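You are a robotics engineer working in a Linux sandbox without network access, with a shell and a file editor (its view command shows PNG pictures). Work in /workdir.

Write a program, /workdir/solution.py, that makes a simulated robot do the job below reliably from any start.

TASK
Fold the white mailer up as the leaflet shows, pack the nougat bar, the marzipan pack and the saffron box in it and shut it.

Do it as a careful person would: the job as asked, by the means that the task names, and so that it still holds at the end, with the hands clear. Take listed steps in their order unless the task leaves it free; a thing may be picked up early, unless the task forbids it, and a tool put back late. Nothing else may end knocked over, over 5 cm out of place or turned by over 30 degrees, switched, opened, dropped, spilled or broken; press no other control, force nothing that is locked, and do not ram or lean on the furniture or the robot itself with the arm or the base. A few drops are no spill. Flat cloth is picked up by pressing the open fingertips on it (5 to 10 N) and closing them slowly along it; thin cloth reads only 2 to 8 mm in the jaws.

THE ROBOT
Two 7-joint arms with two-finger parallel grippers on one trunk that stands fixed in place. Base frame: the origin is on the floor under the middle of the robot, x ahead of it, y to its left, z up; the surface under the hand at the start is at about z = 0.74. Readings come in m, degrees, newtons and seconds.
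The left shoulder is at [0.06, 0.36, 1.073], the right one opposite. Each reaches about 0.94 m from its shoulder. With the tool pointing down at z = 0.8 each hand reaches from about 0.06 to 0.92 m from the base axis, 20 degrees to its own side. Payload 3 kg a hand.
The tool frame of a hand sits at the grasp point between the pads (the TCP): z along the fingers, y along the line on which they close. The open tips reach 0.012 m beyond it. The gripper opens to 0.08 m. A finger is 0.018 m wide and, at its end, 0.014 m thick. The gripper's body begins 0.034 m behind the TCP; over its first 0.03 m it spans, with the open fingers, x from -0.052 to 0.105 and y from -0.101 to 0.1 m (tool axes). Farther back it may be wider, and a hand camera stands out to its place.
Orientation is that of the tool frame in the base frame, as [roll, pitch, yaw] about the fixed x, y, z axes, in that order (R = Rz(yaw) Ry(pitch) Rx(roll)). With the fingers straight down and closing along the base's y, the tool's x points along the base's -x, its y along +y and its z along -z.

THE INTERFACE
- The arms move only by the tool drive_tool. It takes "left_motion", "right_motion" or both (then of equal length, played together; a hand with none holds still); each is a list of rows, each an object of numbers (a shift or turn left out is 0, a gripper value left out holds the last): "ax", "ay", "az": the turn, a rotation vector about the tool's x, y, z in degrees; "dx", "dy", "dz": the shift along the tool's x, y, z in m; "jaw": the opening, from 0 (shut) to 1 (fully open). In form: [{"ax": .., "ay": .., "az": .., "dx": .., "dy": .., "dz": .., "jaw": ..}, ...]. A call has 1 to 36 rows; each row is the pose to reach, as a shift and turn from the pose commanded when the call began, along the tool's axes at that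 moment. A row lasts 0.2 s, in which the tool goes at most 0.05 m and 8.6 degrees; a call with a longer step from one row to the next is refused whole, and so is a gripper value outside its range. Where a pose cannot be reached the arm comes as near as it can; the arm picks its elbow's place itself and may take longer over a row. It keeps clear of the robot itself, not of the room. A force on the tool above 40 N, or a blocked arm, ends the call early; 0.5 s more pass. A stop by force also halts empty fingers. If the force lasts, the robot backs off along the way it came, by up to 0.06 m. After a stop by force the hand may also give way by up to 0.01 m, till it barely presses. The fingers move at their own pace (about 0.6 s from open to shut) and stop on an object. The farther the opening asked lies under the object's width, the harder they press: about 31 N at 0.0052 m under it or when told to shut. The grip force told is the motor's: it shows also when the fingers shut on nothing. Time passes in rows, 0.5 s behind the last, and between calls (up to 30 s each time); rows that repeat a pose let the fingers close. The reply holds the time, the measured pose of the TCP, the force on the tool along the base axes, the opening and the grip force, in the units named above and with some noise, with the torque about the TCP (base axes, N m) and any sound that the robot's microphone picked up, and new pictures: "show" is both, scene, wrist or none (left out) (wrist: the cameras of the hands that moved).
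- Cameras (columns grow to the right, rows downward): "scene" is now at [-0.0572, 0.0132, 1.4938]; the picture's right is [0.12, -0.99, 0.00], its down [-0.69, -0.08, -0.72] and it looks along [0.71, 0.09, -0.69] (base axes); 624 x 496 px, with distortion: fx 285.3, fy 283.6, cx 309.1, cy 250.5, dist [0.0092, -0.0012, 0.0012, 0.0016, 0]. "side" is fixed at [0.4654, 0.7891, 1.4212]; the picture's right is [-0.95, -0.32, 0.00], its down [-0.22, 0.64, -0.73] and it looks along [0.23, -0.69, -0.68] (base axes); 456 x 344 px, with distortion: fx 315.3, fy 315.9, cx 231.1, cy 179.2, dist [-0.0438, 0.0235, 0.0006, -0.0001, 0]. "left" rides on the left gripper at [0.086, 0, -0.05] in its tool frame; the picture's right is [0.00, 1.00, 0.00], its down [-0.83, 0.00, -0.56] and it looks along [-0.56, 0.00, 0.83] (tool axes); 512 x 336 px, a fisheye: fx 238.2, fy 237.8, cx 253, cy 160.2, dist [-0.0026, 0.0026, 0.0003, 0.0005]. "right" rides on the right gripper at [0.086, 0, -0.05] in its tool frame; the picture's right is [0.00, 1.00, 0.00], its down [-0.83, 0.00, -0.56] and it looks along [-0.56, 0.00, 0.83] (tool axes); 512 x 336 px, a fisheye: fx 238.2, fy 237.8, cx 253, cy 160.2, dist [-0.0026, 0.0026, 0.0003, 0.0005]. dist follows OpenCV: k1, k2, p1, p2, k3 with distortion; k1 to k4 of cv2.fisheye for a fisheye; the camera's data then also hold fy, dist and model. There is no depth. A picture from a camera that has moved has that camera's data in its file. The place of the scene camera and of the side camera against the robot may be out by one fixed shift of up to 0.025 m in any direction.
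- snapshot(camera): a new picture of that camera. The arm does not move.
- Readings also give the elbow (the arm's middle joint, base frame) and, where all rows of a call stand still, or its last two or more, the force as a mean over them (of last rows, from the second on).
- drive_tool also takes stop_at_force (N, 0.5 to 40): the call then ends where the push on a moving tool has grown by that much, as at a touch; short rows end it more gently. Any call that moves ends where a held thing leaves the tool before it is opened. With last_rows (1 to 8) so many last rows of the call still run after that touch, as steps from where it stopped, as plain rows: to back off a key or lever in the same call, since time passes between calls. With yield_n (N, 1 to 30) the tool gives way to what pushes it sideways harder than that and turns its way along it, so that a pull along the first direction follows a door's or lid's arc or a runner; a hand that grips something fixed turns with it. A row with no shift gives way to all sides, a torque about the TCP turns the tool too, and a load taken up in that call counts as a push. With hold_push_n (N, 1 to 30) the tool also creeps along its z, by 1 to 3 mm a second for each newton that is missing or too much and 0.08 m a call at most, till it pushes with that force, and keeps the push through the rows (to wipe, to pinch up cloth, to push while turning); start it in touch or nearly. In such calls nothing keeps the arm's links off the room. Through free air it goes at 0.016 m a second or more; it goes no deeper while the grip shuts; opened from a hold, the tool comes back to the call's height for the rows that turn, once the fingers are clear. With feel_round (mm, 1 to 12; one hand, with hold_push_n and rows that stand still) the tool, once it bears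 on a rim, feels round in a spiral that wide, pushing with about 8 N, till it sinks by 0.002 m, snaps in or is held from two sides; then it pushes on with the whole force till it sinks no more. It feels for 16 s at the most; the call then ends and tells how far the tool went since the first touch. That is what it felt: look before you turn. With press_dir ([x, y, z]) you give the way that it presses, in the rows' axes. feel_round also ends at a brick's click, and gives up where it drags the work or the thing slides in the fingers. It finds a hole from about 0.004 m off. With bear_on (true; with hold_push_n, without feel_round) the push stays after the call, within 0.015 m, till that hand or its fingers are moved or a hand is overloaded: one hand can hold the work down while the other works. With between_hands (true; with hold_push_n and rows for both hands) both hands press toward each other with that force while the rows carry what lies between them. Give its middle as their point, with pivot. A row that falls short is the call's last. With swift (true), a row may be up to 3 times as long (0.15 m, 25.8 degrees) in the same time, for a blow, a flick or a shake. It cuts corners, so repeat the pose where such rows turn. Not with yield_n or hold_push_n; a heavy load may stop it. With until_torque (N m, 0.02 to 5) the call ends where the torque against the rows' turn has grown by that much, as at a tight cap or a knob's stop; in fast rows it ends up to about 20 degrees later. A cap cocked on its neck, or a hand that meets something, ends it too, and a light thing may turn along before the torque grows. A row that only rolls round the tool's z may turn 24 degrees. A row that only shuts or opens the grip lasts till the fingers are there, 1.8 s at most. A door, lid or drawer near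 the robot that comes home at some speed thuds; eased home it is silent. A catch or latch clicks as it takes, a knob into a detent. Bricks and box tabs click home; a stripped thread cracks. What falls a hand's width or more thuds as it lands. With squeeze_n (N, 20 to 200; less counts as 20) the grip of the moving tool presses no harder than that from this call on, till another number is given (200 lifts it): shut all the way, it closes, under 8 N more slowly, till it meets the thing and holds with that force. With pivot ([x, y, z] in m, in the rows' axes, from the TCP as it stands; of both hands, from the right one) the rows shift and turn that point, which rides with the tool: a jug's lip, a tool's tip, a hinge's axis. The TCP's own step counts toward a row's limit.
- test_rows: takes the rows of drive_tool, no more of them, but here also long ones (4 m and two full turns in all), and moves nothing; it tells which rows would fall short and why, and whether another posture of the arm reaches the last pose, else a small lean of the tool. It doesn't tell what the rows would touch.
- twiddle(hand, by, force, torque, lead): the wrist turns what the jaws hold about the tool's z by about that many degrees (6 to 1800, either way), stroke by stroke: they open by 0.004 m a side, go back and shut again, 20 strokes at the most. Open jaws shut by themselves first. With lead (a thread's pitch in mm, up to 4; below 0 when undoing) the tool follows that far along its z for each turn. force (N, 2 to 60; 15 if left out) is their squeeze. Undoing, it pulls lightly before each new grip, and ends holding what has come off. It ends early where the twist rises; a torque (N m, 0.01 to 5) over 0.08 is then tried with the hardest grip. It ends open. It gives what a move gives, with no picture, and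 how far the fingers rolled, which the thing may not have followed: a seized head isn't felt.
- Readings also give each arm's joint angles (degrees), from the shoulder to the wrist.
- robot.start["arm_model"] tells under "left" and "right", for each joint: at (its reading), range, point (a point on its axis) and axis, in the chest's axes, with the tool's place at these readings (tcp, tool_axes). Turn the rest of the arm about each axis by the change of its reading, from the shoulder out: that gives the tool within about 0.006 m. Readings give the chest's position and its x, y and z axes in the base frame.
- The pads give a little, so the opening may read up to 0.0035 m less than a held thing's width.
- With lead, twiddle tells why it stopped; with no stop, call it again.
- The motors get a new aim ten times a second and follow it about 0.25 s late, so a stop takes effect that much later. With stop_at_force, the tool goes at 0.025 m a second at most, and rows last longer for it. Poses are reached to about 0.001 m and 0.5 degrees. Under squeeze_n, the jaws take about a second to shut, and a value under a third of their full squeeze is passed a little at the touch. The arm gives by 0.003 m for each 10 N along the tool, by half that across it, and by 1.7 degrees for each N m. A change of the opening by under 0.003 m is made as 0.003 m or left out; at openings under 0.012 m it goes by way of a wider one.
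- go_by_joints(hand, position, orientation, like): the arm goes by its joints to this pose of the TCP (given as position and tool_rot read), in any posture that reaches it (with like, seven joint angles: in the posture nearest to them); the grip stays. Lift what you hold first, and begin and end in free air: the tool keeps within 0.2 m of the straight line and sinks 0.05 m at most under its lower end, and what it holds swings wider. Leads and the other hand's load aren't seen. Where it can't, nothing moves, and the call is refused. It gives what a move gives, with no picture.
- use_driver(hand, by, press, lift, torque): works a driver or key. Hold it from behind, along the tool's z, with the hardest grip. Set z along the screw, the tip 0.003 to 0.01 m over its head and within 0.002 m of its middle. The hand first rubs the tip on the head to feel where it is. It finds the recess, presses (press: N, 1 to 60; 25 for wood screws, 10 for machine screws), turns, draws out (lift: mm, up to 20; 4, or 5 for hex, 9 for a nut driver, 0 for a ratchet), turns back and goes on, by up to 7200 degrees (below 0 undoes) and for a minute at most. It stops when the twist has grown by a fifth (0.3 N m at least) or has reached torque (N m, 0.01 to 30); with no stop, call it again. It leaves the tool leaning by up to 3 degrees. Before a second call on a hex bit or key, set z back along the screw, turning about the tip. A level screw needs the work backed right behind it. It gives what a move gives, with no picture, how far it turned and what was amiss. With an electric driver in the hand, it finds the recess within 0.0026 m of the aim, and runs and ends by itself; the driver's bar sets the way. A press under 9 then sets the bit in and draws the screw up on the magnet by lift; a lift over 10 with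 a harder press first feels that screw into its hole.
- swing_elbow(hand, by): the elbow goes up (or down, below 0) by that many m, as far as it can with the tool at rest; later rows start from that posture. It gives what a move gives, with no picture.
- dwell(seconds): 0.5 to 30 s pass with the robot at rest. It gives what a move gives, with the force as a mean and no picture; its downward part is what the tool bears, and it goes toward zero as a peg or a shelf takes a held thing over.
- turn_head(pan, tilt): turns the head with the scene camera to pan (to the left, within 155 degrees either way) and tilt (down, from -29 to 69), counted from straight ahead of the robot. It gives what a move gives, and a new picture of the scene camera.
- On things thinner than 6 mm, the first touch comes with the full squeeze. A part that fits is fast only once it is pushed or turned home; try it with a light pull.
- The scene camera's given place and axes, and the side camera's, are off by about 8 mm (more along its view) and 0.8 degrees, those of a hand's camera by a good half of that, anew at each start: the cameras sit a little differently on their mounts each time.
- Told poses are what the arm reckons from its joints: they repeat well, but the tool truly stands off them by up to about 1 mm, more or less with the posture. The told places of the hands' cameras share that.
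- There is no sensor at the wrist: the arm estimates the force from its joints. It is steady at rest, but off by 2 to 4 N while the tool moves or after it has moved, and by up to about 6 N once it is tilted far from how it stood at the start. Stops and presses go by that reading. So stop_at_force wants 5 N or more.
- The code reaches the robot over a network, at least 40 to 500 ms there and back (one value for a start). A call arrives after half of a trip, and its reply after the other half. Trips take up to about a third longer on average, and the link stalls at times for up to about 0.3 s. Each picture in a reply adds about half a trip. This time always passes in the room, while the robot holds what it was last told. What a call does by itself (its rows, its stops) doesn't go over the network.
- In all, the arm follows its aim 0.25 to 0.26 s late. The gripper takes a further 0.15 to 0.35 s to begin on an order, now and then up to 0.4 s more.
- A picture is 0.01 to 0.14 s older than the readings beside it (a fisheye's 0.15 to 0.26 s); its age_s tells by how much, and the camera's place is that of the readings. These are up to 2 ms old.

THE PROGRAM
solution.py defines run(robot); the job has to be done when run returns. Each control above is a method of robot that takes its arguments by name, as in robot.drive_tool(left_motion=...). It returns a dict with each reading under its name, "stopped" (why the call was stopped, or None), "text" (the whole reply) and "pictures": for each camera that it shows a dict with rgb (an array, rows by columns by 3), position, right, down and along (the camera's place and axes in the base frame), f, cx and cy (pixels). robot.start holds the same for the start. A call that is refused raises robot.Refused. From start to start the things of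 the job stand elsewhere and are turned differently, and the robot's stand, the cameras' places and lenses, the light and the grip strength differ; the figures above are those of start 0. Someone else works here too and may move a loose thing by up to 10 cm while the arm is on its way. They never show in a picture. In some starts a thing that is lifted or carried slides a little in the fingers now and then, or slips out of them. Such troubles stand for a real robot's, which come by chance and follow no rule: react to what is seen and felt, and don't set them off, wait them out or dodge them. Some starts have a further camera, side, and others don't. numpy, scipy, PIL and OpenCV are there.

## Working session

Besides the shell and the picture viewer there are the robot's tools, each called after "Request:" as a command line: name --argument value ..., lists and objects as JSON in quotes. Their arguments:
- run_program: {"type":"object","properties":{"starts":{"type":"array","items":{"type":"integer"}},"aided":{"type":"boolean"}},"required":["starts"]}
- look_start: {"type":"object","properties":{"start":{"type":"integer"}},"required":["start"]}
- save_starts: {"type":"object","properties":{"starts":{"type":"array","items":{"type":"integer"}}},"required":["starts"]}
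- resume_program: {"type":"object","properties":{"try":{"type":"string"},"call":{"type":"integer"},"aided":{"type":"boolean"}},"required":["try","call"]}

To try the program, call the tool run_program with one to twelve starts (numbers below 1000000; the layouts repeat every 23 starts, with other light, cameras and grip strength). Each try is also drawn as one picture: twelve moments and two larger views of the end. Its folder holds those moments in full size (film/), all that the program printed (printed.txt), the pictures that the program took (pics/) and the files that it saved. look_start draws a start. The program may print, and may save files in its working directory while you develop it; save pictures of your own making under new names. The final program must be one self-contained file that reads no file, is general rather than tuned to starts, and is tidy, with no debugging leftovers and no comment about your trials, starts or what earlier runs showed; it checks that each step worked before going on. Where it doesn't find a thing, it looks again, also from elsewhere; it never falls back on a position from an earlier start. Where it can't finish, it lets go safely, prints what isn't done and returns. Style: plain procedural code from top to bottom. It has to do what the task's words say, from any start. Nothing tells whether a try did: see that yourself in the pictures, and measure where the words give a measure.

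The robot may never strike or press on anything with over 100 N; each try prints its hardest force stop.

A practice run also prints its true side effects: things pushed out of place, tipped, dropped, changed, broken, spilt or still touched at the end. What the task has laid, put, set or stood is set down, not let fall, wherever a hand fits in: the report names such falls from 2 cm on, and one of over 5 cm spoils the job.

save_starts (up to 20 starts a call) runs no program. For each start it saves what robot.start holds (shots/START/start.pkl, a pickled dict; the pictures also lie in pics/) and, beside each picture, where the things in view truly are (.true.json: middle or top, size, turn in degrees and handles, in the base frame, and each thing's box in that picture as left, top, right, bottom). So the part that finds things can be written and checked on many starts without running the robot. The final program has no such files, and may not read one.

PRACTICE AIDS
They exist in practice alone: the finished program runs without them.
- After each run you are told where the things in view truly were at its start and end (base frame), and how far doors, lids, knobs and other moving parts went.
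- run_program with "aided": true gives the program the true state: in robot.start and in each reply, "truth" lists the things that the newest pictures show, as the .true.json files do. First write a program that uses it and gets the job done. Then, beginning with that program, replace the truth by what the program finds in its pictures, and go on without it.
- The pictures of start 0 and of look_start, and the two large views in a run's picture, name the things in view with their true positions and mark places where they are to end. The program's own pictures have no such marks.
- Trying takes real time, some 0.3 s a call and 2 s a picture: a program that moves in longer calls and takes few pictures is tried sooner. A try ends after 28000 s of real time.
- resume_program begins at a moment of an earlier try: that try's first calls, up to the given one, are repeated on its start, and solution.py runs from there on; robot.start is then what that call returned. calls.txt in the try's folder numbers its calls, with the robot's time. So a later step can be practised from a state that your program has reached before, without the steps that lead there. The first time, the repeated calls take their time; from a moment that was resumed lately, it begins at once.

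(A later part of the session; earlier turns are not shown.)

```bash
cd /workdir && wc -l lib.py see.py plan.py steps.py close.py job.py dev.py && cat close.py
```

```text
  307 lib.py
  270 see.py
  123 plan.py
  487 steps.py
  365 close.py
   39 job.py
  115 dev.py
 1706 total


# ---------------------------------------------------------------- packing

# name: length, width, height; then how it is lowered in: its place, the camera's side, the hand's roll and pitch
GOODS = {'marzipan pack': ((100, 50, 18), ((-33, 1, 20), 270, -8, 8)),
         'saffron box': ((60, 42, 17), ((38, -10, 20), 270, 8, 8)),
         'nougat bar': ((120, 45, 17), ((0, 1, 36), 0, 12, 0))}
OFF_CENTRE = {'marzipan pack': 11}  # it has to reach the back wall before the hand does
OVER_BOX = tool((0, -45, 160), 270)


def good_colours(view, near, reach, cell, hidden=True):
    """A level grid through near, how clearly each cell shows neither tray nor wood, and which good its colours suggest."""
    def gap(colour):
        warm, yellow = np.moveaxis(tint - colour, -1, 0)
        return np.hypot(warm - 0.35 * yellow, 0.4 * yellow)

    def around(mask):
        return ndimage.maximum_filter(ndimage.uniform_filter(mask * 1.0, int(12 / cell)) > 0.6, int(44 / cell))

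    grid = near + np.stack(np.broadcast_arrays(*np.mgrid[-reach:reach:cell, -reach:reach:cell], 0), -1)
    eye, tint = lens_pose(view)[:3, 3], np.nan_to_num(sample(view, 'tint', grid))
    mailer = meets_card(stacked_frames(S['box'], S['angles']), eye, grid.reshape(-1, 3), np.inf).reshape(grid.shape[:2])
    tint[ndimage.maximum_filter(mailer & hidden, int(16 / cell)) | ~(on_table('to_edge', eye, grid) > 0)] = 0
    green = np.median(np.vstack([tint[gap(TRAY) < 0.045], TRAY]), axis=0)
    red, purple = around((tint[..., 0] > 0.15) & (tint[..., 1] > -0.35)), around(tint[..., 1] < -0.42)
    cream = (gap((-0.15, -0.19)) < 0.09) & ~red & ~purple & (on_table('to_tall', eye, grid) > 0)
    return (grid, np.clip(np.minimum(gap(green), gap((0, 0))) / 0.03 - 1, 0, 1),
            {'marzipan pack': red, 'saffron box': purple, 'nougat bar': cream})


def find_good(view, name, near, reach):
    """The frame on top of a good, searched for in the level plane through near; None if it is not there."""
    length, width, height = GOODS[name][0]
    corners = np.array([(-1, -1, 0), (1, -1, 0), (1, 1, 0), (-1, 1, 0)]) * (length / 2, width / 2, 0)
    grid, foreign, colours = good_colours(view, near, reach + 80, 2.5)
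    score, index, rough = best_match(foreign * colours[name], [corners[:, :2]], range(0, 180, 6), 2.5, 8)
    S['score'] = score
    if score < 0.4:
        return None
    near, eye = grid[index], lens_pose(view)[:3, 3]
    grid, foreign, _ = good_colours(view, near, length / 2 + 20, 1)
    fits = []
    for yaw in rough + np.r_[-9:9.1:1.5, 81:99.1:1.5]:
        top = apply(turn(Z, yaw), corners)
        underside = top + (eye - near - top) * height / (eye[2] - near[2] + height)
        outline = cv2.convexHull(np.vstack([top, underside])[:, :2].astype(np.float32))[:, 0]
        fits.append(best_match(foreign, [outline], [0], 1, 5)[:2] + (yaw,))
    _, index, yaw = max(fits)
    return shift(grid[index]) @ turn(Z, yaw)


def on_tray(place):
    return least('to_any', level(place, 0)[None], [(0, 0, 0)])[0] < 0


def astride_good(top):
    """The easier way round to grasp a good across its width, 4 mm above its underside; the hand leans only to reach far."""
    poses = [tool((*top[:2, 3], TABLE + 4 + 6 * on_tray(top[:2, 3])), heading(top) + half) for half in (0, 180)]
    pose = min(poses, key=lambda T: min(strain('right', T), 5) + abs(heading(T) % 360 - 210) / 200)
    leans = [(pose @ turn(X, roll) @ turn(Y, pitch), abs(roll) / 6 + abs(pitch) / 12)
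             for roll in (-5, 0, 5) for pitch in range(-24, 25, 4)]
    return min(leans, key=lambda lean: lack(-posture('right', lean[0])[1], -698, 4) + lean[1])[0]


def search_good(name):
    """Look for a good over the tray, then over the rest of the table."""
    middle = S['tray'].mean(0) if len(S['tray']) else GRID[90, 110]
    for x, y in (middle[:2], middle[:2] - (100, 0), (middle[:2] + S['box'][:2, 3]) / 2, S['box'][:2, 3]):
        swing({'right': tool((np.clip(x - 50, 400, 680), y, TABLE + 220), 180)}, 200)
        top = find_good(picture('right'), name, np.array([x, y, TABLE + 6 + GOODS[name][0][2]]), 220)
        if top is not None:
            return top
    return None


def pick(name, top):
    """Grasp a good and lift it a little; False if it is not in the hand then."""
    (length, width, height), (*_, pitch) = GOODS[name]
    middle = astride_good(top)
    for _ in range(4):
        swing({'right': middle @ shift(35 - length / 2, 0, -100)}, 100, jaw={'right': width + 18})
        top = find_good(picture('right'), name, middle[:3, 3] + (height - 4) * Z, 60)
        if top is None:
            return False
        before, middle = middle, astride_good(top)
        if np.linalg.norm((middle - before) @ (50, 0, 0, 1)) < 15:
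            break
    grasp = middle @ shift(OFF_CENTRE.get(name, 0)) @ turn(Y, pitch)
    swing({'right': above(grasp, 24)})
    if move({'right': grasp}, stop_at_force=7):
        lift_off('right', 1.5)
    if S['right'][2, 3] < grasp[2, 3] + 8:
        grip('right', 0, squeeze_n=20)
        if abs(opening('right') - width) < 5:
            move({'right': above(grasp, 30)}, step=20)
            return abs(opening('right') - width) < 5
        grip('right', width + 18)
    lift_off('right', 100)
    return False


def marzipan_offset(pitch):
    """Where the middle of the held marzipan pack is, from the fingers toward the hand's camera."""
    ends = np.arange(22, 80, 0.5)
    underside = [[(x, y, 4) for x in ends] for y in range(-15, 16, 5)]
    red = sample(picture('right'), 'tint', apply(S['right'] @ turn(Y, -pitch), underside))[..., 0] > 0.1
    return ends[red.mean(0) > 0.5].max(initial=22) - 50


def carry_round_lid():
    """From behind the box, bring the right hand to its side, clear of the open lid."""
    u, v, _ = local('right')[:3, 3]
    for aside in ((max(abs(u), 230), v), (230, 10)) if v > 20 else ():
        place = apply(S['box'], (np.copysign(aside[0], u), aside[1], 100))
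        swing({'right': shift(place - S['right'][:3, 3]) @ S['right']}, 100, step=25)


def lay_in(name):
    """Bring the held good into the box and let it go there; False if it is not in then."""
    (_, width, _), (place, camera, roll, pitch) = GOODS[name]
    taken = S['right']
    hover = tool((*place[:2], 100), camera) @ turn(Y, pitch)
    carry_round_lid()
    for _ in range(3):
        expected = S['box']
        swing({'right': expected @ hover}, 100, step=25, twist=6)
        if abs(opening('right') - width) > 5:
            return False
        locate('right', 'left')
        if apart(S['box'], expected) > 20:
            continue
        offset = marzipan_offset(pitch) if name == 'marzipan pack' else 0
        if not -23 < offset < 1:
            break
        goal = tool(place, camera) @ turn(X, roll) @ shift(-offset) @ turn(Y, pitch)
        work({'right': above(goal, 65)})
        work({'right': goal}, stop_at_force=7)
        if local('right')[2, 3] < place[2] + 12:
            work({'right': shift(0, 6) @ local('right')}, step=2)  # out of the way of the tuck flap
            grip('right', width + 7)
            work({'right': [above(goal, 70), OVER_BOX]})
            locate('right')
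            return True
        lift_off('right', 100 - local('right')[2, 3])
    swing({'right': above(taken, 15)}, 215, step=25, twist=6)
    set_down('right')
    return False


def set_down(hand):
    move({hand: above(S[hand], TABLE + 4 - S[hand][2, 3])}, stop_at_force=7)
    grip(hand, opening(hand) + 10)
    lift_off(hand, 100)


def seen_in_box(name):
    swing({'right': S['box'] @ tool((0, 50, 170), 270)}, 170)
    grid, _, colours = good_colours(picture('right'), apply(S['box'], (0, 0, 21)), 100, 2.5, hidden=False)
    u, v, _ = np.moveaxis(apply(inv(S['box']), grid), -1, 0)
    return colours[name][(np.abs(u) < 85) & (np.abs(v) < 50)].mean() > 0.12


def pack(name):
    for _ in range(6):
        top = search_good(name)
        if top is None and seen_in_box(name) or top is not None and pick(name, top) and lay_in(name):
            return
    raise Trouble('the %s could not be packed' % name)


def pack_goods():
    slide('left', last_place())
    leave_side('left')
    locate('left')
    move({'left': shift(0, 80, 40) @ S['left']})
    travel('left', tool((540, S['box'][1, 3] + 300, TABLE + 270), 130))
    for name in GOODS:
        pack(name)


# ---------------------------------------------------------------- shutting

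def wing_hold(side, lid, wing, under=0):
    return (crease('back', 89) @ crease('lid', lid) @ crease(('wing', side), wing)
            @ shift(114 * side, 180, 1.5 - under) @ tool((0, 0, 0), 38 * side - 90, 90, 90 - 52 * side))


def astride_wing(side, lid, out, behind=0, skew=25, up=77):
    """One finger lies behind the lid, the other holds the wing square to it."""
    T = turn(X, -0.45 * (lid + 10)) @ turn(Y, side * skew) @ tool((0, 0, 0), side * 40 - 90, 90, 90 - side * 50)
    ahead = np.sign(T[2, 1])
    front, rear = [apply(T, [(x, ahead * k * (20 + y), -z) for x in (-9, 9) for y in (0, 14) for z in (0, 18)])
                   for k in (1, -1)]
    place = (side * (88.5 + out - (side * front[:, 0]).min()), 123.5 + up - front[:, 1].mean(), -behind - rear[:, 2].max())
    return crease('back', 89) @ crease('lid', lid) @ shift(np.array(place)) @ T


def last_place():
    scenes = [{hand: [wing_hold(side, -34, 0, 22) @ shift(0, 0, -60), wing_hold(side, 50, 0), astride_wing(side, -8, 80, 6, 0),
                      astride_wing(side, 50, 0)] for side, hand in HANDS.items()}, {'left': [astride_side(1, 24)]},
              {'right': [OVER_BOX, tool((-33, 1, 100), 270), tool((0, 1, 100), 0)]},
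              {'left': [wing_hold(-1, -25, 0)], 'right': [wing_hold(1, -25, 105)]},
              {'left': [wing_hold(-1, -25, 105)], 'right': [wing_hold(1, -25, 35)]}]
    return best_place((570, 100, -90), range(-130, -49, 10), scenes, shape(S['angles']), [(-80, -25), (80, -25), (0, 40)])


def both_jaws(width):
    return dict.fromkeys(HANDS.values(), width)


def grip_both(width):
    move({hand: [S[hand]] * 2 for hand in HANDS.values()}, jaw=both_jaws(width), squeeze_n=200)


def let_go_both():
    grip_both(40)
    move({hand: S[hand] @ shift(0, 0, -70) for hand in HANDS.values()})


def pinch_wings():
    holds = {hand: wing_hold(side, -34, 0, 22) for side, hand in HANDS.items()}
    for _ in range(4):
        swing({hand: S['box'] @ above(hold, 75) @ shift(0, 0, -70) for hand, hold in holds.items()}, 200, jaw=both_jaws(80))
        locate('right', 'left')
        if apart(S['box'], S['place']) > 50:
            park('left')
            take_hold('right', front_hold(pinch(40), 88))
            slide('right', S['place'])
            let_go('right', 130)
            continue
        work({hand: [holds[hand] @ shift(0, 0, -60), holds[hand], wing_hold(side, -34, 0)] for side, hand in HANDS.items()}, step=15)
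        grip_both(0)
        if holds_card('left') and holds_card('right'):
            return
        let_go_both()
    raise Trouble('the wings could not be grasped')


def fold_wings():
    """Pinch both wings, bend the lid forward and back with them, and fold each in turn."""
    pinch_wings()
    stages = route([(-34, 0, 0), (50, 0, 0), (-25, 0, 0), (-25, 0, 105), (-25, 0, 35), (-25, 105, 35), (-8, 48, 48)], 5)
    work({hand: [wing_hold(side, stage[0], stage[1 + (side > 0)]) for stage in stages] for side, hand in HANDS.items()},
         step=15, twist=5)
    if not (holds_card('left') and holds_card('right')):
        raise Trouble('a wing slipped from the fingers')
    let_go_both()
    S['angles'].update({'lid': -5, 'flap': 51, ('wing', -1): 48, ('wing', 1): 48})
    look('right', 'left')


def nearer_side():
    """The side whose hand reaches over the upright lid more easily."""
    return min(HANDS, key=lambda side: strain(HANDS[side], S['box'] @ mirrored(side, tool((0, 70, 250), 0))) - 0.1 * side)


def crush_flap():
    """Fold the flap flat against the upright lid between the fingers, so that it stays square."""
    def on_flap(flap):
        return mirrored(side, tool(apply(upright @ crease('flap', flap), (0, 269, 0)) + 32 * Y, 0))

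    def astride(width):
        return mirrored(side, tool(apply(upright, (0, 200, 0)) + (4 - width / 2) * Y, 0))

    side, upright = nearer_side(), crease('back', 89) @ crease('lid', -5)
    hand, other = HANDS[side], HANDS[-side]
    start = local(hand)
    move({other: S[other] @ shift(0, 0, -45), hand: above(S[hand], 60)}, jaw={hand: 64})
    elbows_up()
    for _ in range(3):
        work({hand: above(on_flap(50), 35)})
        if not work({hand: [on_flap(flap) for flap in range(50, 131, 10)]}, stop_at_force=18):
            break
        lift_off(hand, 240 - local(hand)[2, 3])
        locate(hand, other, ranges={'lid': (-25, 15)})
    else:
        raise Trouble('the flap does not fold')
    for width in (44, 34, 24, 56):
        work({hand: [astride(width)] * 2}, jaw={hand: width})
    work({hand: above(astride(56), 80)}, step=15)
    work({hand: [above(start, 50), start]})
    S['angles'].update(lid=0.1, flap=85)


def tuck_wings():
    """Squeeze the wings square and tip the lid forward until they are inside the side walls; False if they jam."""
    def both(*points, **options):
        return work({hand: [astride_wing(side, *point) for point in points] for side, hand in HANDS.items()}, **options)

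    start = np.clip(S['angles']['lid'] - 5, -15, 1)
    S['angles'].update({('wing', -1): 48, ('wing', 1): 48})
    swing({hand: S['box'] @ astride_wing(side, start, 80, 6, 0) for side, hand in HANDS.items()}, 200, jaw=both_jaws(46))
    elbows_up()
    locate('right', 'left')
    both((start, 80, 6, 0), (start, 45, 6, 0), step=15)
    if (both((start, 20, 6, 0), (start, -1, 6, 0), step=3, stop_at_force=14)
            or both((start, -1.5, 6, 12), twist=3) or both((start, -1, 3, 25), twist=3, jaw=both_jaws(40))
            or both(*[(lid, -1, 0, 25, 77 - 0.12 * lid) for lid in range(5, 51, 5)], step=4, stop_at_force=16)):
        return False
    both((50, 4, 0, 25, 71), step=2)
    S['angles'].update({'lid': 44, ('wing', -1): 90, ('wing', 1): 90})
    return True


def leave_wing(side):
    hand = HANDS[side]
    work({hand: [shift(side * out, 1, up) @ local(hand) for out, up in ((26, 4), (66, 45))]}, step=15)


def tuck_flap(side, lid_held):
    """With one finger on the lid and one on the flap, steer the flap in behind the front wall; False if it jams."""
    def on_flap(flap, lid):
        front = apply(crease('back', 90) @ crease('lid', 46) @ crease('flap', flap), (12, 268, 0))
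        return mirrored(side, turn(X, lid - 46, (0, 56.5, 68.5)) @ tool(front, 0, 5, 270, (0, 21, 0)))

    def behind_edge(lid):
        return mirrored(side, tool(apply(crease('back', 90) @ crease('lid', lid), (12, 192, 0)) - 30 * Y, 0))

    hand, start = HANDS[side], np.clip(S['angles']['lid'] - 3, 46, 54)
    swing({hand: S['box'] @ above(on_flap(75, start), 85)}, 210, jaw={hand: 42})
    if work({hand: above(on_flap(75, start), 40)}, stop_at_force=14):
        return False
    look(hand)
    if work({hand: [on_flap(flap, start) for flap in (75, 85, 95)]}, step=5, stop_at_force=14):
        return False
    if lid_held:
        leave_wing(-side)
    if work({hand: [on_flap(flap, start) for flap in (102, 109, 114, 119)]
             + [on_flap(119, lid) for lid in np.linspace(start, 67, 6)[1:]]}, step=3.5, stop_at_force=14):
        return False
    work({hand: behind_edge(69)}, jaw={hand: 60}, twist=5)
    return not work({hand: [behind_edge(lid) for lid in (75, 80, 85)]}, step=2, stop_at_force=14)


def press_lid(side):
    hand = HANDS[side]
    swing({hand: S['box'] @ mirrored(side, tool((0, -35, 120), 0))}, 120, jaw={hand: 0})
    work({hand: mirrored(side, tool((0, -35, 66), 0))}, step=2.5, stop_at_force=18)
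    S['angles'].update(lid=90, flap=90)


def shut_lid():
    """Tuck in the wings and the flap and press the lid down; the lid's angle tells how far that has got."""
    side = nearer_side()
    hand, other = HANDS[side], HANDS[-side]
    for _ in range(5):
        wings_out = S['angles']['lid'] < 30
        going = not wings_out or tuck_wings()
        if wings_out:
            leave_wing(side)
        if going and S['angles']['lid'] < 75:
            going = tuck_flap(side, wings_out)
            lift_off(hand, 40)
        if going:
            press_lid(side)
        if abs(local(other)[0, 3]) < 130:
            leave_wing(-side)
        swing({hand: S['box'] @ mirrored(side, tool((90, -10, 215), 0))}, 215)
        park(other)
        locate(hand, ranges={'lid': (-15, 93 if S['angles']['wing', 1] == 90 else 12)})
        if S['angles']['lid'] > 85:
            return
    raise Trouble('the lid does not stay shut')
```

```bash
cd /workdir && cat lib.py job.py dev.py mk t5.py
```

```text
"""Fold the mailer, pack the three goods and shut it. Lengths are in mm, angles in degrees."""
import re
from itertools import product

import numpy as np
import cv2
from scipy import ndimage
from scipy.spatial.transform import Rotation

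TABLE = 740.0
TIP = 12.0
X, Y, Z = np.eye(3)
CELL = 5.0
GRID = np.stack(np.broadcast_arrays(*np.mgrid[150:1150:CELL, -750:900:CELL], TABLE), -1)
TRAY = (-0.3, -0.21)
S = {}


class Trouble(Exception):
    """A step did not go as planned."""


# ---------------------------------------------------------------- geometry

def sin(a):
    return np.sin(np.radians(a))


def cos(a):
    return np.cos(np.radians(a))


def shift(x, y=0.0, z=0.0):
    T = np.eye(4)
    T[:3, 3] = x if np.ndim(x) else (x, y, z)
    return T


def turn(axis, angle, about=(0, 0, 0)):
    x, y, z = axis
    K = np.array([[0, -z, y], [z, 0, -x], [-y, x, 0]], float)
    T = np.eye(4)
    T[:3, :3] += sin(angle) * K + (1 - cos(angle)) * K @ K
    T[:3, 3] = about - T[:3, :3] @ about
    return T


def unit(vectors):
    return vectors / np.linalg.norm(vectors, axis=-1, keepdims=True)


def inv(T):
    return np.linalg.inv(T)


def apply(T, points):
    return np.asarray(points, float) @ T[:3, :3].T + T[:3, 3]


def rotvec(T):
    return Rotation.from_matrix(T[:3, :3]).as_rotvec(degrees=True)


def from_rotvec(vector, place=(0, 0, 0)):
    T = shift(np.array(place, float))
    T[:3, :3] = Rotation.from_rotvec(vector, degrees=True).as_matrix()
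    return T


def between(A, B, t):
    D = inv(A) @ B
    return A @ from_rotvec(rotvec(D) * t, D[:3, 3] * t)


def heading(T):
    return np.degrees(np.arctan2(T[1, 0], T[0, 0]))


def level(place, yaw):
    """A frame that lies on the table."""
    return shift(place[0], place[1], TABLE) @ turn(Z, yaw)


def apart(A, B):
    """The greatest distance between the corners of the box's floor at two places."""
    return np.linalg.norm(apply(A - B, [(u, v, 0) for u in (-98, 98) for v in (-56, 56)]), axis=1).max()


def above(pose, height):
    return shift(0, 0, height) @ pose


def tool(place, camera, lean=0.0, toward=0.0, contact=(0, 0, 0)):
    """Pose of the fingertips, pointing down.

    camera is the azimuth of the camera's side; the hand leans toward another azimuth.
    contact is the point of the fingers (tool axes, from the tips) that comes to place.
    """
    lean_axis = (-sin(toward), cos(toward), 0)
    return (shift(np.array(place, float)) @ turn(lean_axis, lean) @ turn(Z, camera) @ turn(X, 180)
            @ shift(-np.array(contact, float)))


def mirrored(side, pose):
    """A pose that is meant for the box's right side, for that side."""
    return np.diag([side, 1, 1, 1]) @ pose @ np.diag([1, side, 1, 1])


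# ---------------------------------------------------------------- the blank
# Flat coordinates: x to the right, y toward the lid, z up, origin under the middle of the floor.
# Each panel: parent, a point of its hinge, the hinge's axis, outline. The floor may rock on its back edge.

CARD = 3.0
PANELS = {
    'floor': (None, (0, 56.5), -X, [(-98.2, -56.5), (98.2, -56.5), (98.2, 56.5), (-98.2, 56.5)]),
    'front': ('floor', (0, -56.5), -X, [(-94.8, -56.5), (-94.8, -123.5), (-10, -123.5), (-7, -116.5), (0, -113.5),
                                        (7, -116.5), (10, -123.5), (94.8, -123.5), (94.8, -56.5)]),
    'back': ('floor', (0, 56.5), X, [(-94.8, 56.5), (94.8, 56.5), (94.8, 123.5), (-94.8, 123.5)]),
    'lid': ('back', (0, 123.5), X, [(-87, 123.5), (87, 123.5), (87, 233), (-87, 233)]),
    'flap': ('lid', (0, 233), X, [(-82.5, 233), (82.5, 233), (82.5, 276), (80, 285), (73.5, 291.5), (64.5, 294),
                                  (-64.5, 294), (-73.5, 291.5), (-80, 285), (-82.5, 276)]),
}
for side in (-1, 1):
    for name, parent, hinge, outline in (
            ('front ear', 'front', 94.8, [(94.8, -59.5), (94.8, -121), (123, -120), (147, -106), (147, -59.5)]),
            ('back ear', 'back', 94.8, [(94.8, 59.5), (147, 59.5), (147, 106), (123, 120), (94.8, 121)]),
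            ('outer', 'floor', 98.2, [(98.2, -58), (165.3, -58), (165.3, 58), (98.2, 58)]),
            ('top', ('outer', side), 165.3, [(165.3, -54), (172, -54), (172, 54), (165.3, 54)]),
            ('inner', ('top', side), 172, [(172, -54), (236, -51), (236, 51), (172, 54)]),
            ('wing', 'lid', 87, [(87, 125), (100, 127), (115, 136), (130, 150), (145, 172), (145, 206), (87, 226)])):
        PANELS[name, side] = (parent, (side * hinge, 0), -side * Y, [(side * x, y) for x, y in outline][::side])
FLAT = dict.fromkeys(PANELS, 0.0)


def crease(name, angle):
    """The motion of a panel that folds by angle, in flat coordinates."""
    _, hinge, axis, _ = PANELS[name]
    return turn(axis, angle, (hinge[0], hinge[1], CARD / 2))


def panel_frames(box, angles):
    frames = {}
    for name, (parent, *_) in PANELS.items():
        frames[name] = frames.get(parent, box) @ crease(name, angles.get(name, 0))
    return frames


# ---------------------------------------------------------------- moving

HANDS = {-1: 'left', 1: 'right'}
SHOULDERS = {'left': np.array([60, 360, 1073.0]), 'right': np.array([60, -360, 1073.0])}


def measured(hand):
    reply = S['reply']
    T = shift(np.array(reply[hand + '_position']) * 1000)
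    T[:3, :3] = Rotation.from_euler('xyz', reply[hand + '_tool_rot'], degrees=True).as_matrix()
    return T @ shift(0, 0, TIP)


def opening(hand):
    return S['reply'][hand + '_grip_width'] * 1000


def row(start, goal, jaw):
    D = shift(0, 0, TIP) @ inv(start) @ goal @ shift(0, 0, -TIP)
    values = dict(zip(('dx', 'dy', 'dz', 'ax', 'ay', 'az'), map(float, np.r_[D[:3, 3] / 1000, rotvec(D)])))
    if jaw is not None:
        values['jaw'] = float(np.clip(jaw / 80, 0, 1))
    return values


def move(paths, jaw=None, step=40.0, twist=8.0, watch=False, **options):
    """Take the fingertips of one or both hands through their poses.

    True if it ended early: at a touch (with stop_at_force) or at the loss of the held thing (with watch).
    """
    paths = {hand: path if isinstance(path, list) else [path] for hand, path in paths.items()}
    poses = {hand: [S[hand]] for hand in paths}
    for k in range(max(map(len, paths.values()))):
        legs = {hand: (poses[hand][-1], path[min(k, len(path) - 1)]) for hand, path in paths.items()}
        count = int(np.ceil(max(max(np.linalg.norm(B[:3, 3] - A[:3, 3]) / step,
                                    np.linalg.norm(rotvec(inv(A) @ B)) / twist, 0.5) for A, B in legs.values())))
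        for hand, (A, B) in legs.items():
            poses[hand] += [between(A, B, (i + 1) / count) for i in range(count)]
    done = 1
    while done < len(poses[hand]):
        part = {hand: poses[hand][done:done + 36] for hand in poses}
        rows = {hand + '_motion': [row(S[hand], T, (jaw or {}).get(hand)) for T in part[hand]] for hand in part}
        reply = S['reply'] = S['robot'].drive_tool(**rows, **options)
        stop = reply['stopped'] or ''
        S['clicks'] += reply['text'].count('click')
        short = [line for line in reply['text'].split('\n') if 'out of reach' in line]
        for name in HANDS.values():
            if name + ' hand' in stop or (name in part and (stop or short)):
                S[name] = measured(name)
            elif name in part:
                S[name] = part[name][-1]
        if 'left the tool' in stop and not watch:
            done += int(re.search(r'row (\d+)', stop)[1]) - 1
        elif short and any(np.linalg.norm(S[name][:3, 3] - part[name][-1][:3, 3]) > 12 for name in part):
            raise Trouble(short[0])
        elif stop and not ('left the tool' in stop or 'stop_at_force' in options):
            raise Trouble(stop)
        elif stop:
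            return True
        else:
            done += 36
    return False


def work(paths, **options):
    """Like move, with the poses in the box's frame."""
    return move({hand: list(S['box'] @ np.reshape(path, (-1, 4, 4))) for hand, path in paths.items()}, **options)


def local(hand):
    """The pose that the hand was sent to, in the box's frame."""
    return inv(S['box']) @ S[hand]


def grip(hand, width, **options):
    move({hand: [S[hand]] * 2}, jaw={hand: width}, **options)


def holds_card(hand):
    return 1.2 < opening(hand) < 6


def back_off(hand, distance):
    move({hand: S[hand] @ shift(0, 0, -distance)})


def let_go(hand, distance):
    grip(hand, 30)
    back_off(hand, distance)


def way_round(hand, start, end):
    """Poses from start to end, turning the way round that keeps the wrist's roll within its range."""
    shortest = (heading(end) - heading(start) + 180) % 360 - 180
    turned = turn(Z, shortest, start[:3, 3]) @ start
    ways = []
    for angle in (shortest, shortest - np.copysign(360, shortest)):
        way = [between(turned, end, t) for t in np.linspace(0, 1, 25)]
        way = [turn(Z, angle * (t - 1), T[:3, 3]) @ T for t, T in zip(np.linspace(0, 1, 25), way)]
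        rolls = np.unwrap(np.r_[S['reply'][hand + '_joint angles'][6], posture(hand, np.array(way))[4]], period=360)
        ways.append((abs(rolls[-1] + 45) + abs(angle) / 50, way[::8]))
    return min(ways, key=lambda option: option[0])[1]


def swing(goals, height=None, **options):
    """Move through free air; at that height, if given."""
    def raised(pose):
        return pose if height is None else above(pose, max(TABLE + height - pose[2, 3], 0))

    move({hand: way_round(hand, raised(S[hand]), raised(goal)) + [goal] for hand, goal in goals.items()}, **options)
    S.update({hand: measured(hand) for hand in goals})


def travel(hand, goal, like=(0, 15, 0, 120, 0, 55, 0)):
    """Go through free air by the joints, ending in a posture like the given one; by default with the elbow up."""
    tcp = goal @ shift(0, 0, -TIP)
    S['reply'] = S['robot'].go_by_joints(
        hand=hand, position=(tcp[:3, 3] / 1000).tolist(), like=list(map(float, like)),
        orientation=Rotation.from_matrix(tcp[:3, :3]).as_euler('xyz', degrees=True).tolist())
    S[hand] = measured(hand)


def elbow_out(hand):
    joints = np.array(S['reply'][hand + '_joint angles'])
    travel(hand, S[hand], joints + (60 - joints[2]) * np.array([-0.8, 0, 1, 0, -0.8, 0, 0.4]))


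def elbows_up():
    """Raise an elbow that has sunk, before it gets in the other arm's way."""
    for hand in HANDS.values():
        height = S['reply'][hand + '_elbow'][2]
        if height < 1.24:
            S['reply'] = S['robot'].swing_elbow(hand=hand, by=1.34 - height)


def park(hand):
    side = 1 if hand == 'right' else -1
    swing({hand: tool((520, -side * max(400 - side * S['box'][1, 3], 330), TABLE + 280), 180)}, 220)


def bear_on(hand, force):
    """Press straight down from just above, and keep pressing until the hand next moves."""
    move({hand: [S[hand]] * 12}, hold_push_n=force, bear_on=True, press_dir=(-S[hand][2, :3]).tolist())
    S[hand] = measured(hand)


def lift_off(hand, height):
    move({hand: above(S[hand], height)})
    S[hand] = measured(hand)


def legs(a, b, step):
    a, b = np.array(a, float), np.array(b, float)
    count = int(np.abs(b - a).max() // step) + 1
    return [a + (b - a) * (i + 1) / count for i in range(count)]


def route(stages, step):
    """Values that lead from each stage to the next in small steps."""
    return [values for a, b in zip(stages, stages[1:]) for values in legs(a, b, step)]


# ---------------------------------------------------------------- the job

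STEPS = [(survey, 'finding the mailer'), (take_blank, 'raising the front wall'), (fold_front, 'folding the front wall'),
         (fold_back, 'folding the back wall'), (fold_left_ears, 'folding the left ears'),
         (close_left_side, 'rolling in the left wall'), (fold_right_ears, 'folding the right ears'),
         (close_right_side, 'rolling in the right wall'), (pack_goods, 'packing the goods'),
         (fold_wings, 'folding the wings'), (crush_flap, 'folding the flap'), (shut_lid, 'shutting the lid')]


def let_go_safely(hand):
    S[hand] = measured(hand)
    if S['reply'][hand + '_finger_force'] > 8 and opening(hand) > 30:
        set_down(hand)
    elif S[hand][2, 3] < TABLE + 200:
        grip(hand, max(opening(hand), 30))
        back_off(hand, 100)


def setup(robot):
    S.update(robot=robot, reply=robot.start, wood={}, clicks=0)
    S.update({hand: measured(hand) for hand in HANDS.values()})


def run(robot):
    setup(robot)
    for k, (step, _) in enumerate(STEPS):
        try:
            step()
        except (Trouble, robot.Refused) as trouble:
            print('Stopped: %s. Not done: %s.' % (trouble, ', '.join(words for _, words in STEPS[k:])))
            for hand in HANDS.values():
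                try:
                    let_go_safely(hand)
                except (Trouble, robot.Refused) as trouble:
                    print('The %s hand could not be drawn clear: %s.' % (hand, trouble))
            return
    print('The mailer is folded, packed and shut.')

# ---------------------------------------------------------------- development aids
import pickle,builtins,traceback,inspect,time
np.set_printoptions(precision=1,suppress=True,linewidth=200)
CREASES=[n for n in PANELS if n!='floor']
TN={'white mailer':'floor','front wall':'front','back wall':'back','lid':'lid','tuck flap':'flap'}
for sd,w in HANDS.items():
    for a,b in(('front ear','front ear'),('back ear','back ear'),('outer wall','outer'),('wall top','top'),('inner wall','inner'),('lid wing','wing')): TN[w+' '+a]=(b,sd)
MID={'floor':(0,0),'front':(0,-89.8),'back':(0,90.2),'lid':(0,178.4),'flap':(0,263),'front ear':(120,-88.6),'back ear':(120,88.6),'outer':(132,0),'top':(168.9,0),'inner':(205.2,0),'wing':(111.9,178.2)}
def ab(n): return {'front':'FW','back':'BW','lid':'L','flap':'TF','floor':'B'}[n] if isinstance(n,str) else 'lr'[n[1]>0]+''.join(w[0] for w in n[0].split()).upper()
D=dict(calls=0,things={},tangles={n:0. for n in CREASES},tfloor=None,fresh=[],help=False,verbose=(),n=0)
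I=lambda v:np.round(v).astype(int)
def truth(cams=''):
    for c in cams.split(): S['robot'].snapshot(camera=c)
    seen={}
    for t in D['fresh']:
        n=t['name'].replace('white mailer ','')
        if n in TN: seen[TN[n]]=t
        else: D['things'][n]=t
    A=D['tangles']
    for n,t in seen.items():
        if n!='floor': A[n]=t['now']
    ok=lambda n:n=='floor' or (n in seen and ok(PANELS[n][0]))
    F=panel_frames(np.eye(4),A); P=[];Q=[]
    for n,t in seen.items():
        if ok(n):
            m=MID[n] if isinstance(n,str) else (MID[n[0]][0]*n[1],MID[n[0]][1])
            P.append(apply(F[n],(m[0],m[1],1.5))); Q.append(np.array(t['centre'])*1000)
    D['tok']=len(P)>=3
    if len(P)>=3:
        P,Q=np.array(P),np.array(Q); R=Rotation.align_vectors(Q-Q.mean(0),P-P.mean(0))[0].as_matrix()
        T=np.eye(4); T[:3,:3]=R; T[:3,3]=Q.mean(0)-R@P.mean(0); D['tfloor']=T
    D['seen']=seen
    return D['tfloor'],dict(A)
def flat(T): return level(T[:3,3],heading(T))
def log(*a):
    with open('log.txt','a') as f: builtins.print(D['calls'],*a,file=f)
def hands(): return ' '.join('%s%s F%s w%.0f'%(h[0],I((inv(S['box'])@measured(h))[:3,3]),I(S['box'][:3,:3].T@S['reply'][h+'_ft_force']),opening(h)) for h in HANDS.values())
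def st(tag,cams='scene'):
    T,A=truth(cams); E=inv(S['box'])@T
    log(tag,hands(),'box',I(E[:3,3]),I(rotvec(E)),'|',' '.join('%s=%.0f'%(ab(n),A[n]) for n in CREASES if n in D['seen'] and abs(A[n])>1.5 and not (n not in('front','lid','flap',('wing',1),('wing',-1)) and abs(A[n]-90)<3)),
        *['%s%s'%(n[:3],I(p)) for n in GOODS if any(t['name']==n for t in D['fresh']) for p in [apply(inv(flat(T)),np.array(D['things'][n]['centre'])*1000)] if abs(p[0])<90 and abs(p[1])<70 and D.get('goods',tag=='end')])
class Counter:
    def __init__(s,r): s.r=r; s.start=r.start; s.Refused=r.Refused
    def __getattr__(s,n):
        f=getattr(s.r,n)
        def g(*a,**k):
            D['calls']+=1; r=f(*a,**k)
            if n!='snapshot': D['fresh']=[]
            else: D['fresh']+=r.get('truth') or []
            if n!='snapshot':
                who=[f.function for f in inspect.stack(0)[1:8] if f.function not in('move','work','g','both','dmove')]
                S['reply']=r; extra=[l for l in r['text'].split('\n') if l.startswith('heard')]+[I(np.array(r[h+'_elbow'])*1000) for h in HANDS.values() if D.get('elbows')]
                with open('moves.txt','a') as o: builtins.print(D['calls'],'/'.join(who[:2]),hands() if 'box' in S else '',*[I(r[h+'_joint angles']) for h in HANDS.values()],r['stopped'] or '',*extra,file=o)
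            return r
        return g
_move=move
def dmove(*a,**k):
    if D.get('split') and any(f.function in D['verbose'] for f in inspect.stack(0)[1:6]):
        P={h:p if isinstance(p,list) else [p] for h,p in a[0].items()}
        for i in range(max(map(len,P.values()))):
            r=_move({h:p[min(i,len(p)-1)] for h,p in P.items()},*a[1:],**k); st('  .','scene right left')
            if r: break
        return r
    r=_move(*a,**k)
    if any(f.function in D['verbose'] for f in inspect.stack(0)[1:6]): st('  .','scene right')
    return r
move=dmove
_picture=picture
def picture(camera,data=None):
    v=_picture(camera,data); D.setdefault('views',[]).append(dict(camera=camera,data={k:v[k] for k in('position','right','down','along','f','fy','cx','cy','dist','model') if k in v},png=cv2.imencode('.png',v['rgb'])[1],opening=opening(camera) if camera in HANDS.values() else 0)); return v
def dump(tag,**k):
    D['n']+=1; pickle.dump(dict(views=D['views'],wood=S['wood'],mounts=S['mounts'],tfloor=D['tfloor'],tangles=dict(D['tangles']),seen=list(D['seen']),things=dict(D['things']),hands={h:(measured(h),opening(h)) for h in HANDS.values()},**k),open('look_%02d_%s.pkl'%(D['n'],tag),'wb')); D['views']=[]
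_look=look
def look(*hs,ranges=None):
    D['views']=[]; box,angles=S['box'],dict(S['angles']); who=[f.function for f in inspect.stack(0)[1:4] if f.function!='locate'][0]
    t=time.process_time(); ok=_look(*hs,ranges=ranges); t=time.process_time()-t
    if not D['fresh']: log('look',who,ok,I((inv(box)@S['box'])[:2,3])); return ok
    T,A=truth('scene'); dump(who,box=box,angles=angles,ranges=ranges); rock=-rotvec(inv(flat(T))@T)[0]; L=flat(T@crease('floor',-max(rock,0))); E=inv(L)@S['box']; P=inv(L)@box
    fit=sum(a for a,b in S['shown'].values()),sum(b for a,b in S['shown'].values())
    log(who,'ok' if ok else 'FAIL','%d/%d'%fit,'was',I(P[:2,3]),'%.0f'%heading(P),'err',E[:2,3],'%.1f'%heading(E),('tilt %s est %.0f'%(I(rotvec(inv(flat(T))@T)[:2]),S['angles']['floor']) if T[2,2]<0.9998 or abs(S['angles']['floor'])>1.5 else ''),'' if D['tok'] else 'STALE',
        ' '.join('%s=%.0f%s'%(ab(n),A[n],'(%+.0f)'%(S['angles'][n]-A[n]) if abs(S['angles'][n]-A[n])>2.5 else '') for n in CREASES if n in D['seen'] and (abs(S['angles'][n]-A[n])>2.5 or n in (ranges or{}) or (n in('front','lid') and abs(A[n])>2))),'t%.1f'%t if t>3 else '')
    if D['help'] and D['tok'] and (not ok or np.linalg.norm(E[:2,3])>4 or abs(heading(E))>2.5 or any(abs(S['angles'][n]-A[n])>8 for n in ranges or{} if n in D['seen'])):
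        log('   HELPED'); S['box']=L; S['angles']=dict(S['angles'])|{'floor':rock*(rock>1.5)}|{n:A[n] for n in D['seen'] if n!='floor' and (angles[n] or n in (ranges or{}))}; return True
    return ok
_find=find_good
def find_good(view,name,near,reach):
    T=_find(view,name,near,reach)
    if D['fresh']:
        truth(); t=D['things'].get(name); D['views']=D['views'][-1:]; dump(name[:4],name=name,near=near,reach=reach)
        if t: G=level(np.array(t['centre'])*1000,t['yaw']); log('good',name,'%.2f'%S['score'],I(np.array(t['centre'])*1000),None if T is None else ((inv(G)@T)[:2,3],round((heading(T)-t['yaw']+90)%180-90)))
    return T
_slide=slide
def slide(hand,goal): log('slide',I(goal[:2,3]),round(heading(goal))); _slide(hand,goal)
_plan=plan_scoop
def plan_scoop(): r=_plan(); log('plan',*r[:3],-r[3][:3,2]); return r
_map=map_table
def map_table(views):
    _map(views)
    if D['fresh']:
        T,A=truth(); dump('survey',box=S['box']); E=inv(flat(T))@S['box']; log('survey',I(T[:2,3]),round(heading(T)),'err',E[:2,3],'%.1f'%heading(E),*[np.r_[M[:3,3],rotvec(M)] for M in S['mounts'].values()])
def mark(name): pickle.dump(dict(S={k:v for k,v in S.items() if k not in('robot','reply')},D={k:v for k,v in D.items() if k in('calls','things','tangles','tfloor','n')}),open('mark_%s.pkl'%name,'wb'))
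def play(robot,first=None,last=None,**options):
    D.update(options); ST=[f for f,_ in STEPS]; names=[f.__name__ for f in ST]
    if first:
        import zlib; M=pickle.loads(zlib.decompress(SAVED)); S['clicks']=0; S.update(M['S']); D.update(M['D']); S.update(robot=Counter(robot),reply=robot.start)
    else: setup(Counter(robot))
    try:
        for f in ST[names.index(first) if first else 0:names.index(last)+1 if last else None]:
            if f is not ST[0]: mark(f.__name__)
            f()
        log('END')
    except (Trouble,robot.Refused) as e: log('TROUBLE in',f.__name__,str(e)[:300])
    except Exception: log('BUG',traceback.format_exc()[-900:])
    if robot.start.get('truth'): st('end','scene left right')
#!/usr/bin/env python3
# mk "play args" [RUN step]
import sys,glob,pickle,ast,zlib
a=sys.argv[1:]; s=''.join(open('/workdir/'+f).read() for f in('lib.py','see.py','plan.py','steps.py','close.py','job.py','dev.py'))
args=a[0] if a else ''
if len(a)>2:
    f=glob.glob('/workdir/runs/%s*/mark_%s.pkl'%(a[1],a[2]))[0]; b=open(f,'rb').read()
    s+='\nSAVED=%r\n'%zlib.compress(b); print(f.split('/')[3],'call',pickle.loads(b)['D']['calls']); args='%r,'%a[2]+args
s+='def run(robot): play(robot,%s)\n'%args if args else 'def run(robot): play(robot)\n'
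ast.parse(s); open('/workdir/solution.py','w').write(s)
from v2 import *
import v1,os
exec(open('steps.py').read(),v1.__dict__); exec(open(sys.argv[1]).read(),v1.__dict__)
R={}
for d in sorted(sum([glob.glob('runs/%s*'%r) for r in sys.argv[2:]],[])):
    if not os.path.exists(d+'/mark_pack_goods.pkl'): continue
    M=pickle.load(open(d+'/mark_pack_goods.pkl','rb'))['S']
    for f in sorted(glob.glob(d+'/look_*_marz.pkl')+glob.glob(d+'/look_*_saff.pkl')+glob.glob(d+'/look_*_noug.pkl')):
        S.update({k:M[k] for k in('to_edge','to_tall','to_any','to_bare','tray','angles')}); P,V=load(f); S['box']=level(P['tfloor'][:3,3],heading(P['tfloor'])); n=P['name']; t=P['things'].get(n)
        T=v1.find_good(V[-1],n,P['near'],P['reach'])
        if T is None or not t: print(f[5:],'none',t and t['centre']); continue
        G=level(np.array(t['centre'])*1000,t['yaw']); e=np.r_[(inv(G)@T)[:2,3],(heading(T)-t['yaw']+90)%180-90]
        room=np.round(v1.crowding(V[-1],T,n),2) if hasattr(v1,'crowding') and P['reach']<100 else np.zeros(2)
        R.setdefault((n[:3],P['reach']),[]).append(e)
        if np.abs(e).max()>(5 if P['reach']<100 else 12) or room.max()>0.1: print(f[5:],P['reach'],e.round(),room)
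for k,e in R.items(): print(k,len(e),'mean',np.mean(e,0).round(1),'median abs',np.median(np.abs(e),0).round(1),'90%',np.percentile(np.abs(e),90,axis=0).round(1))
```

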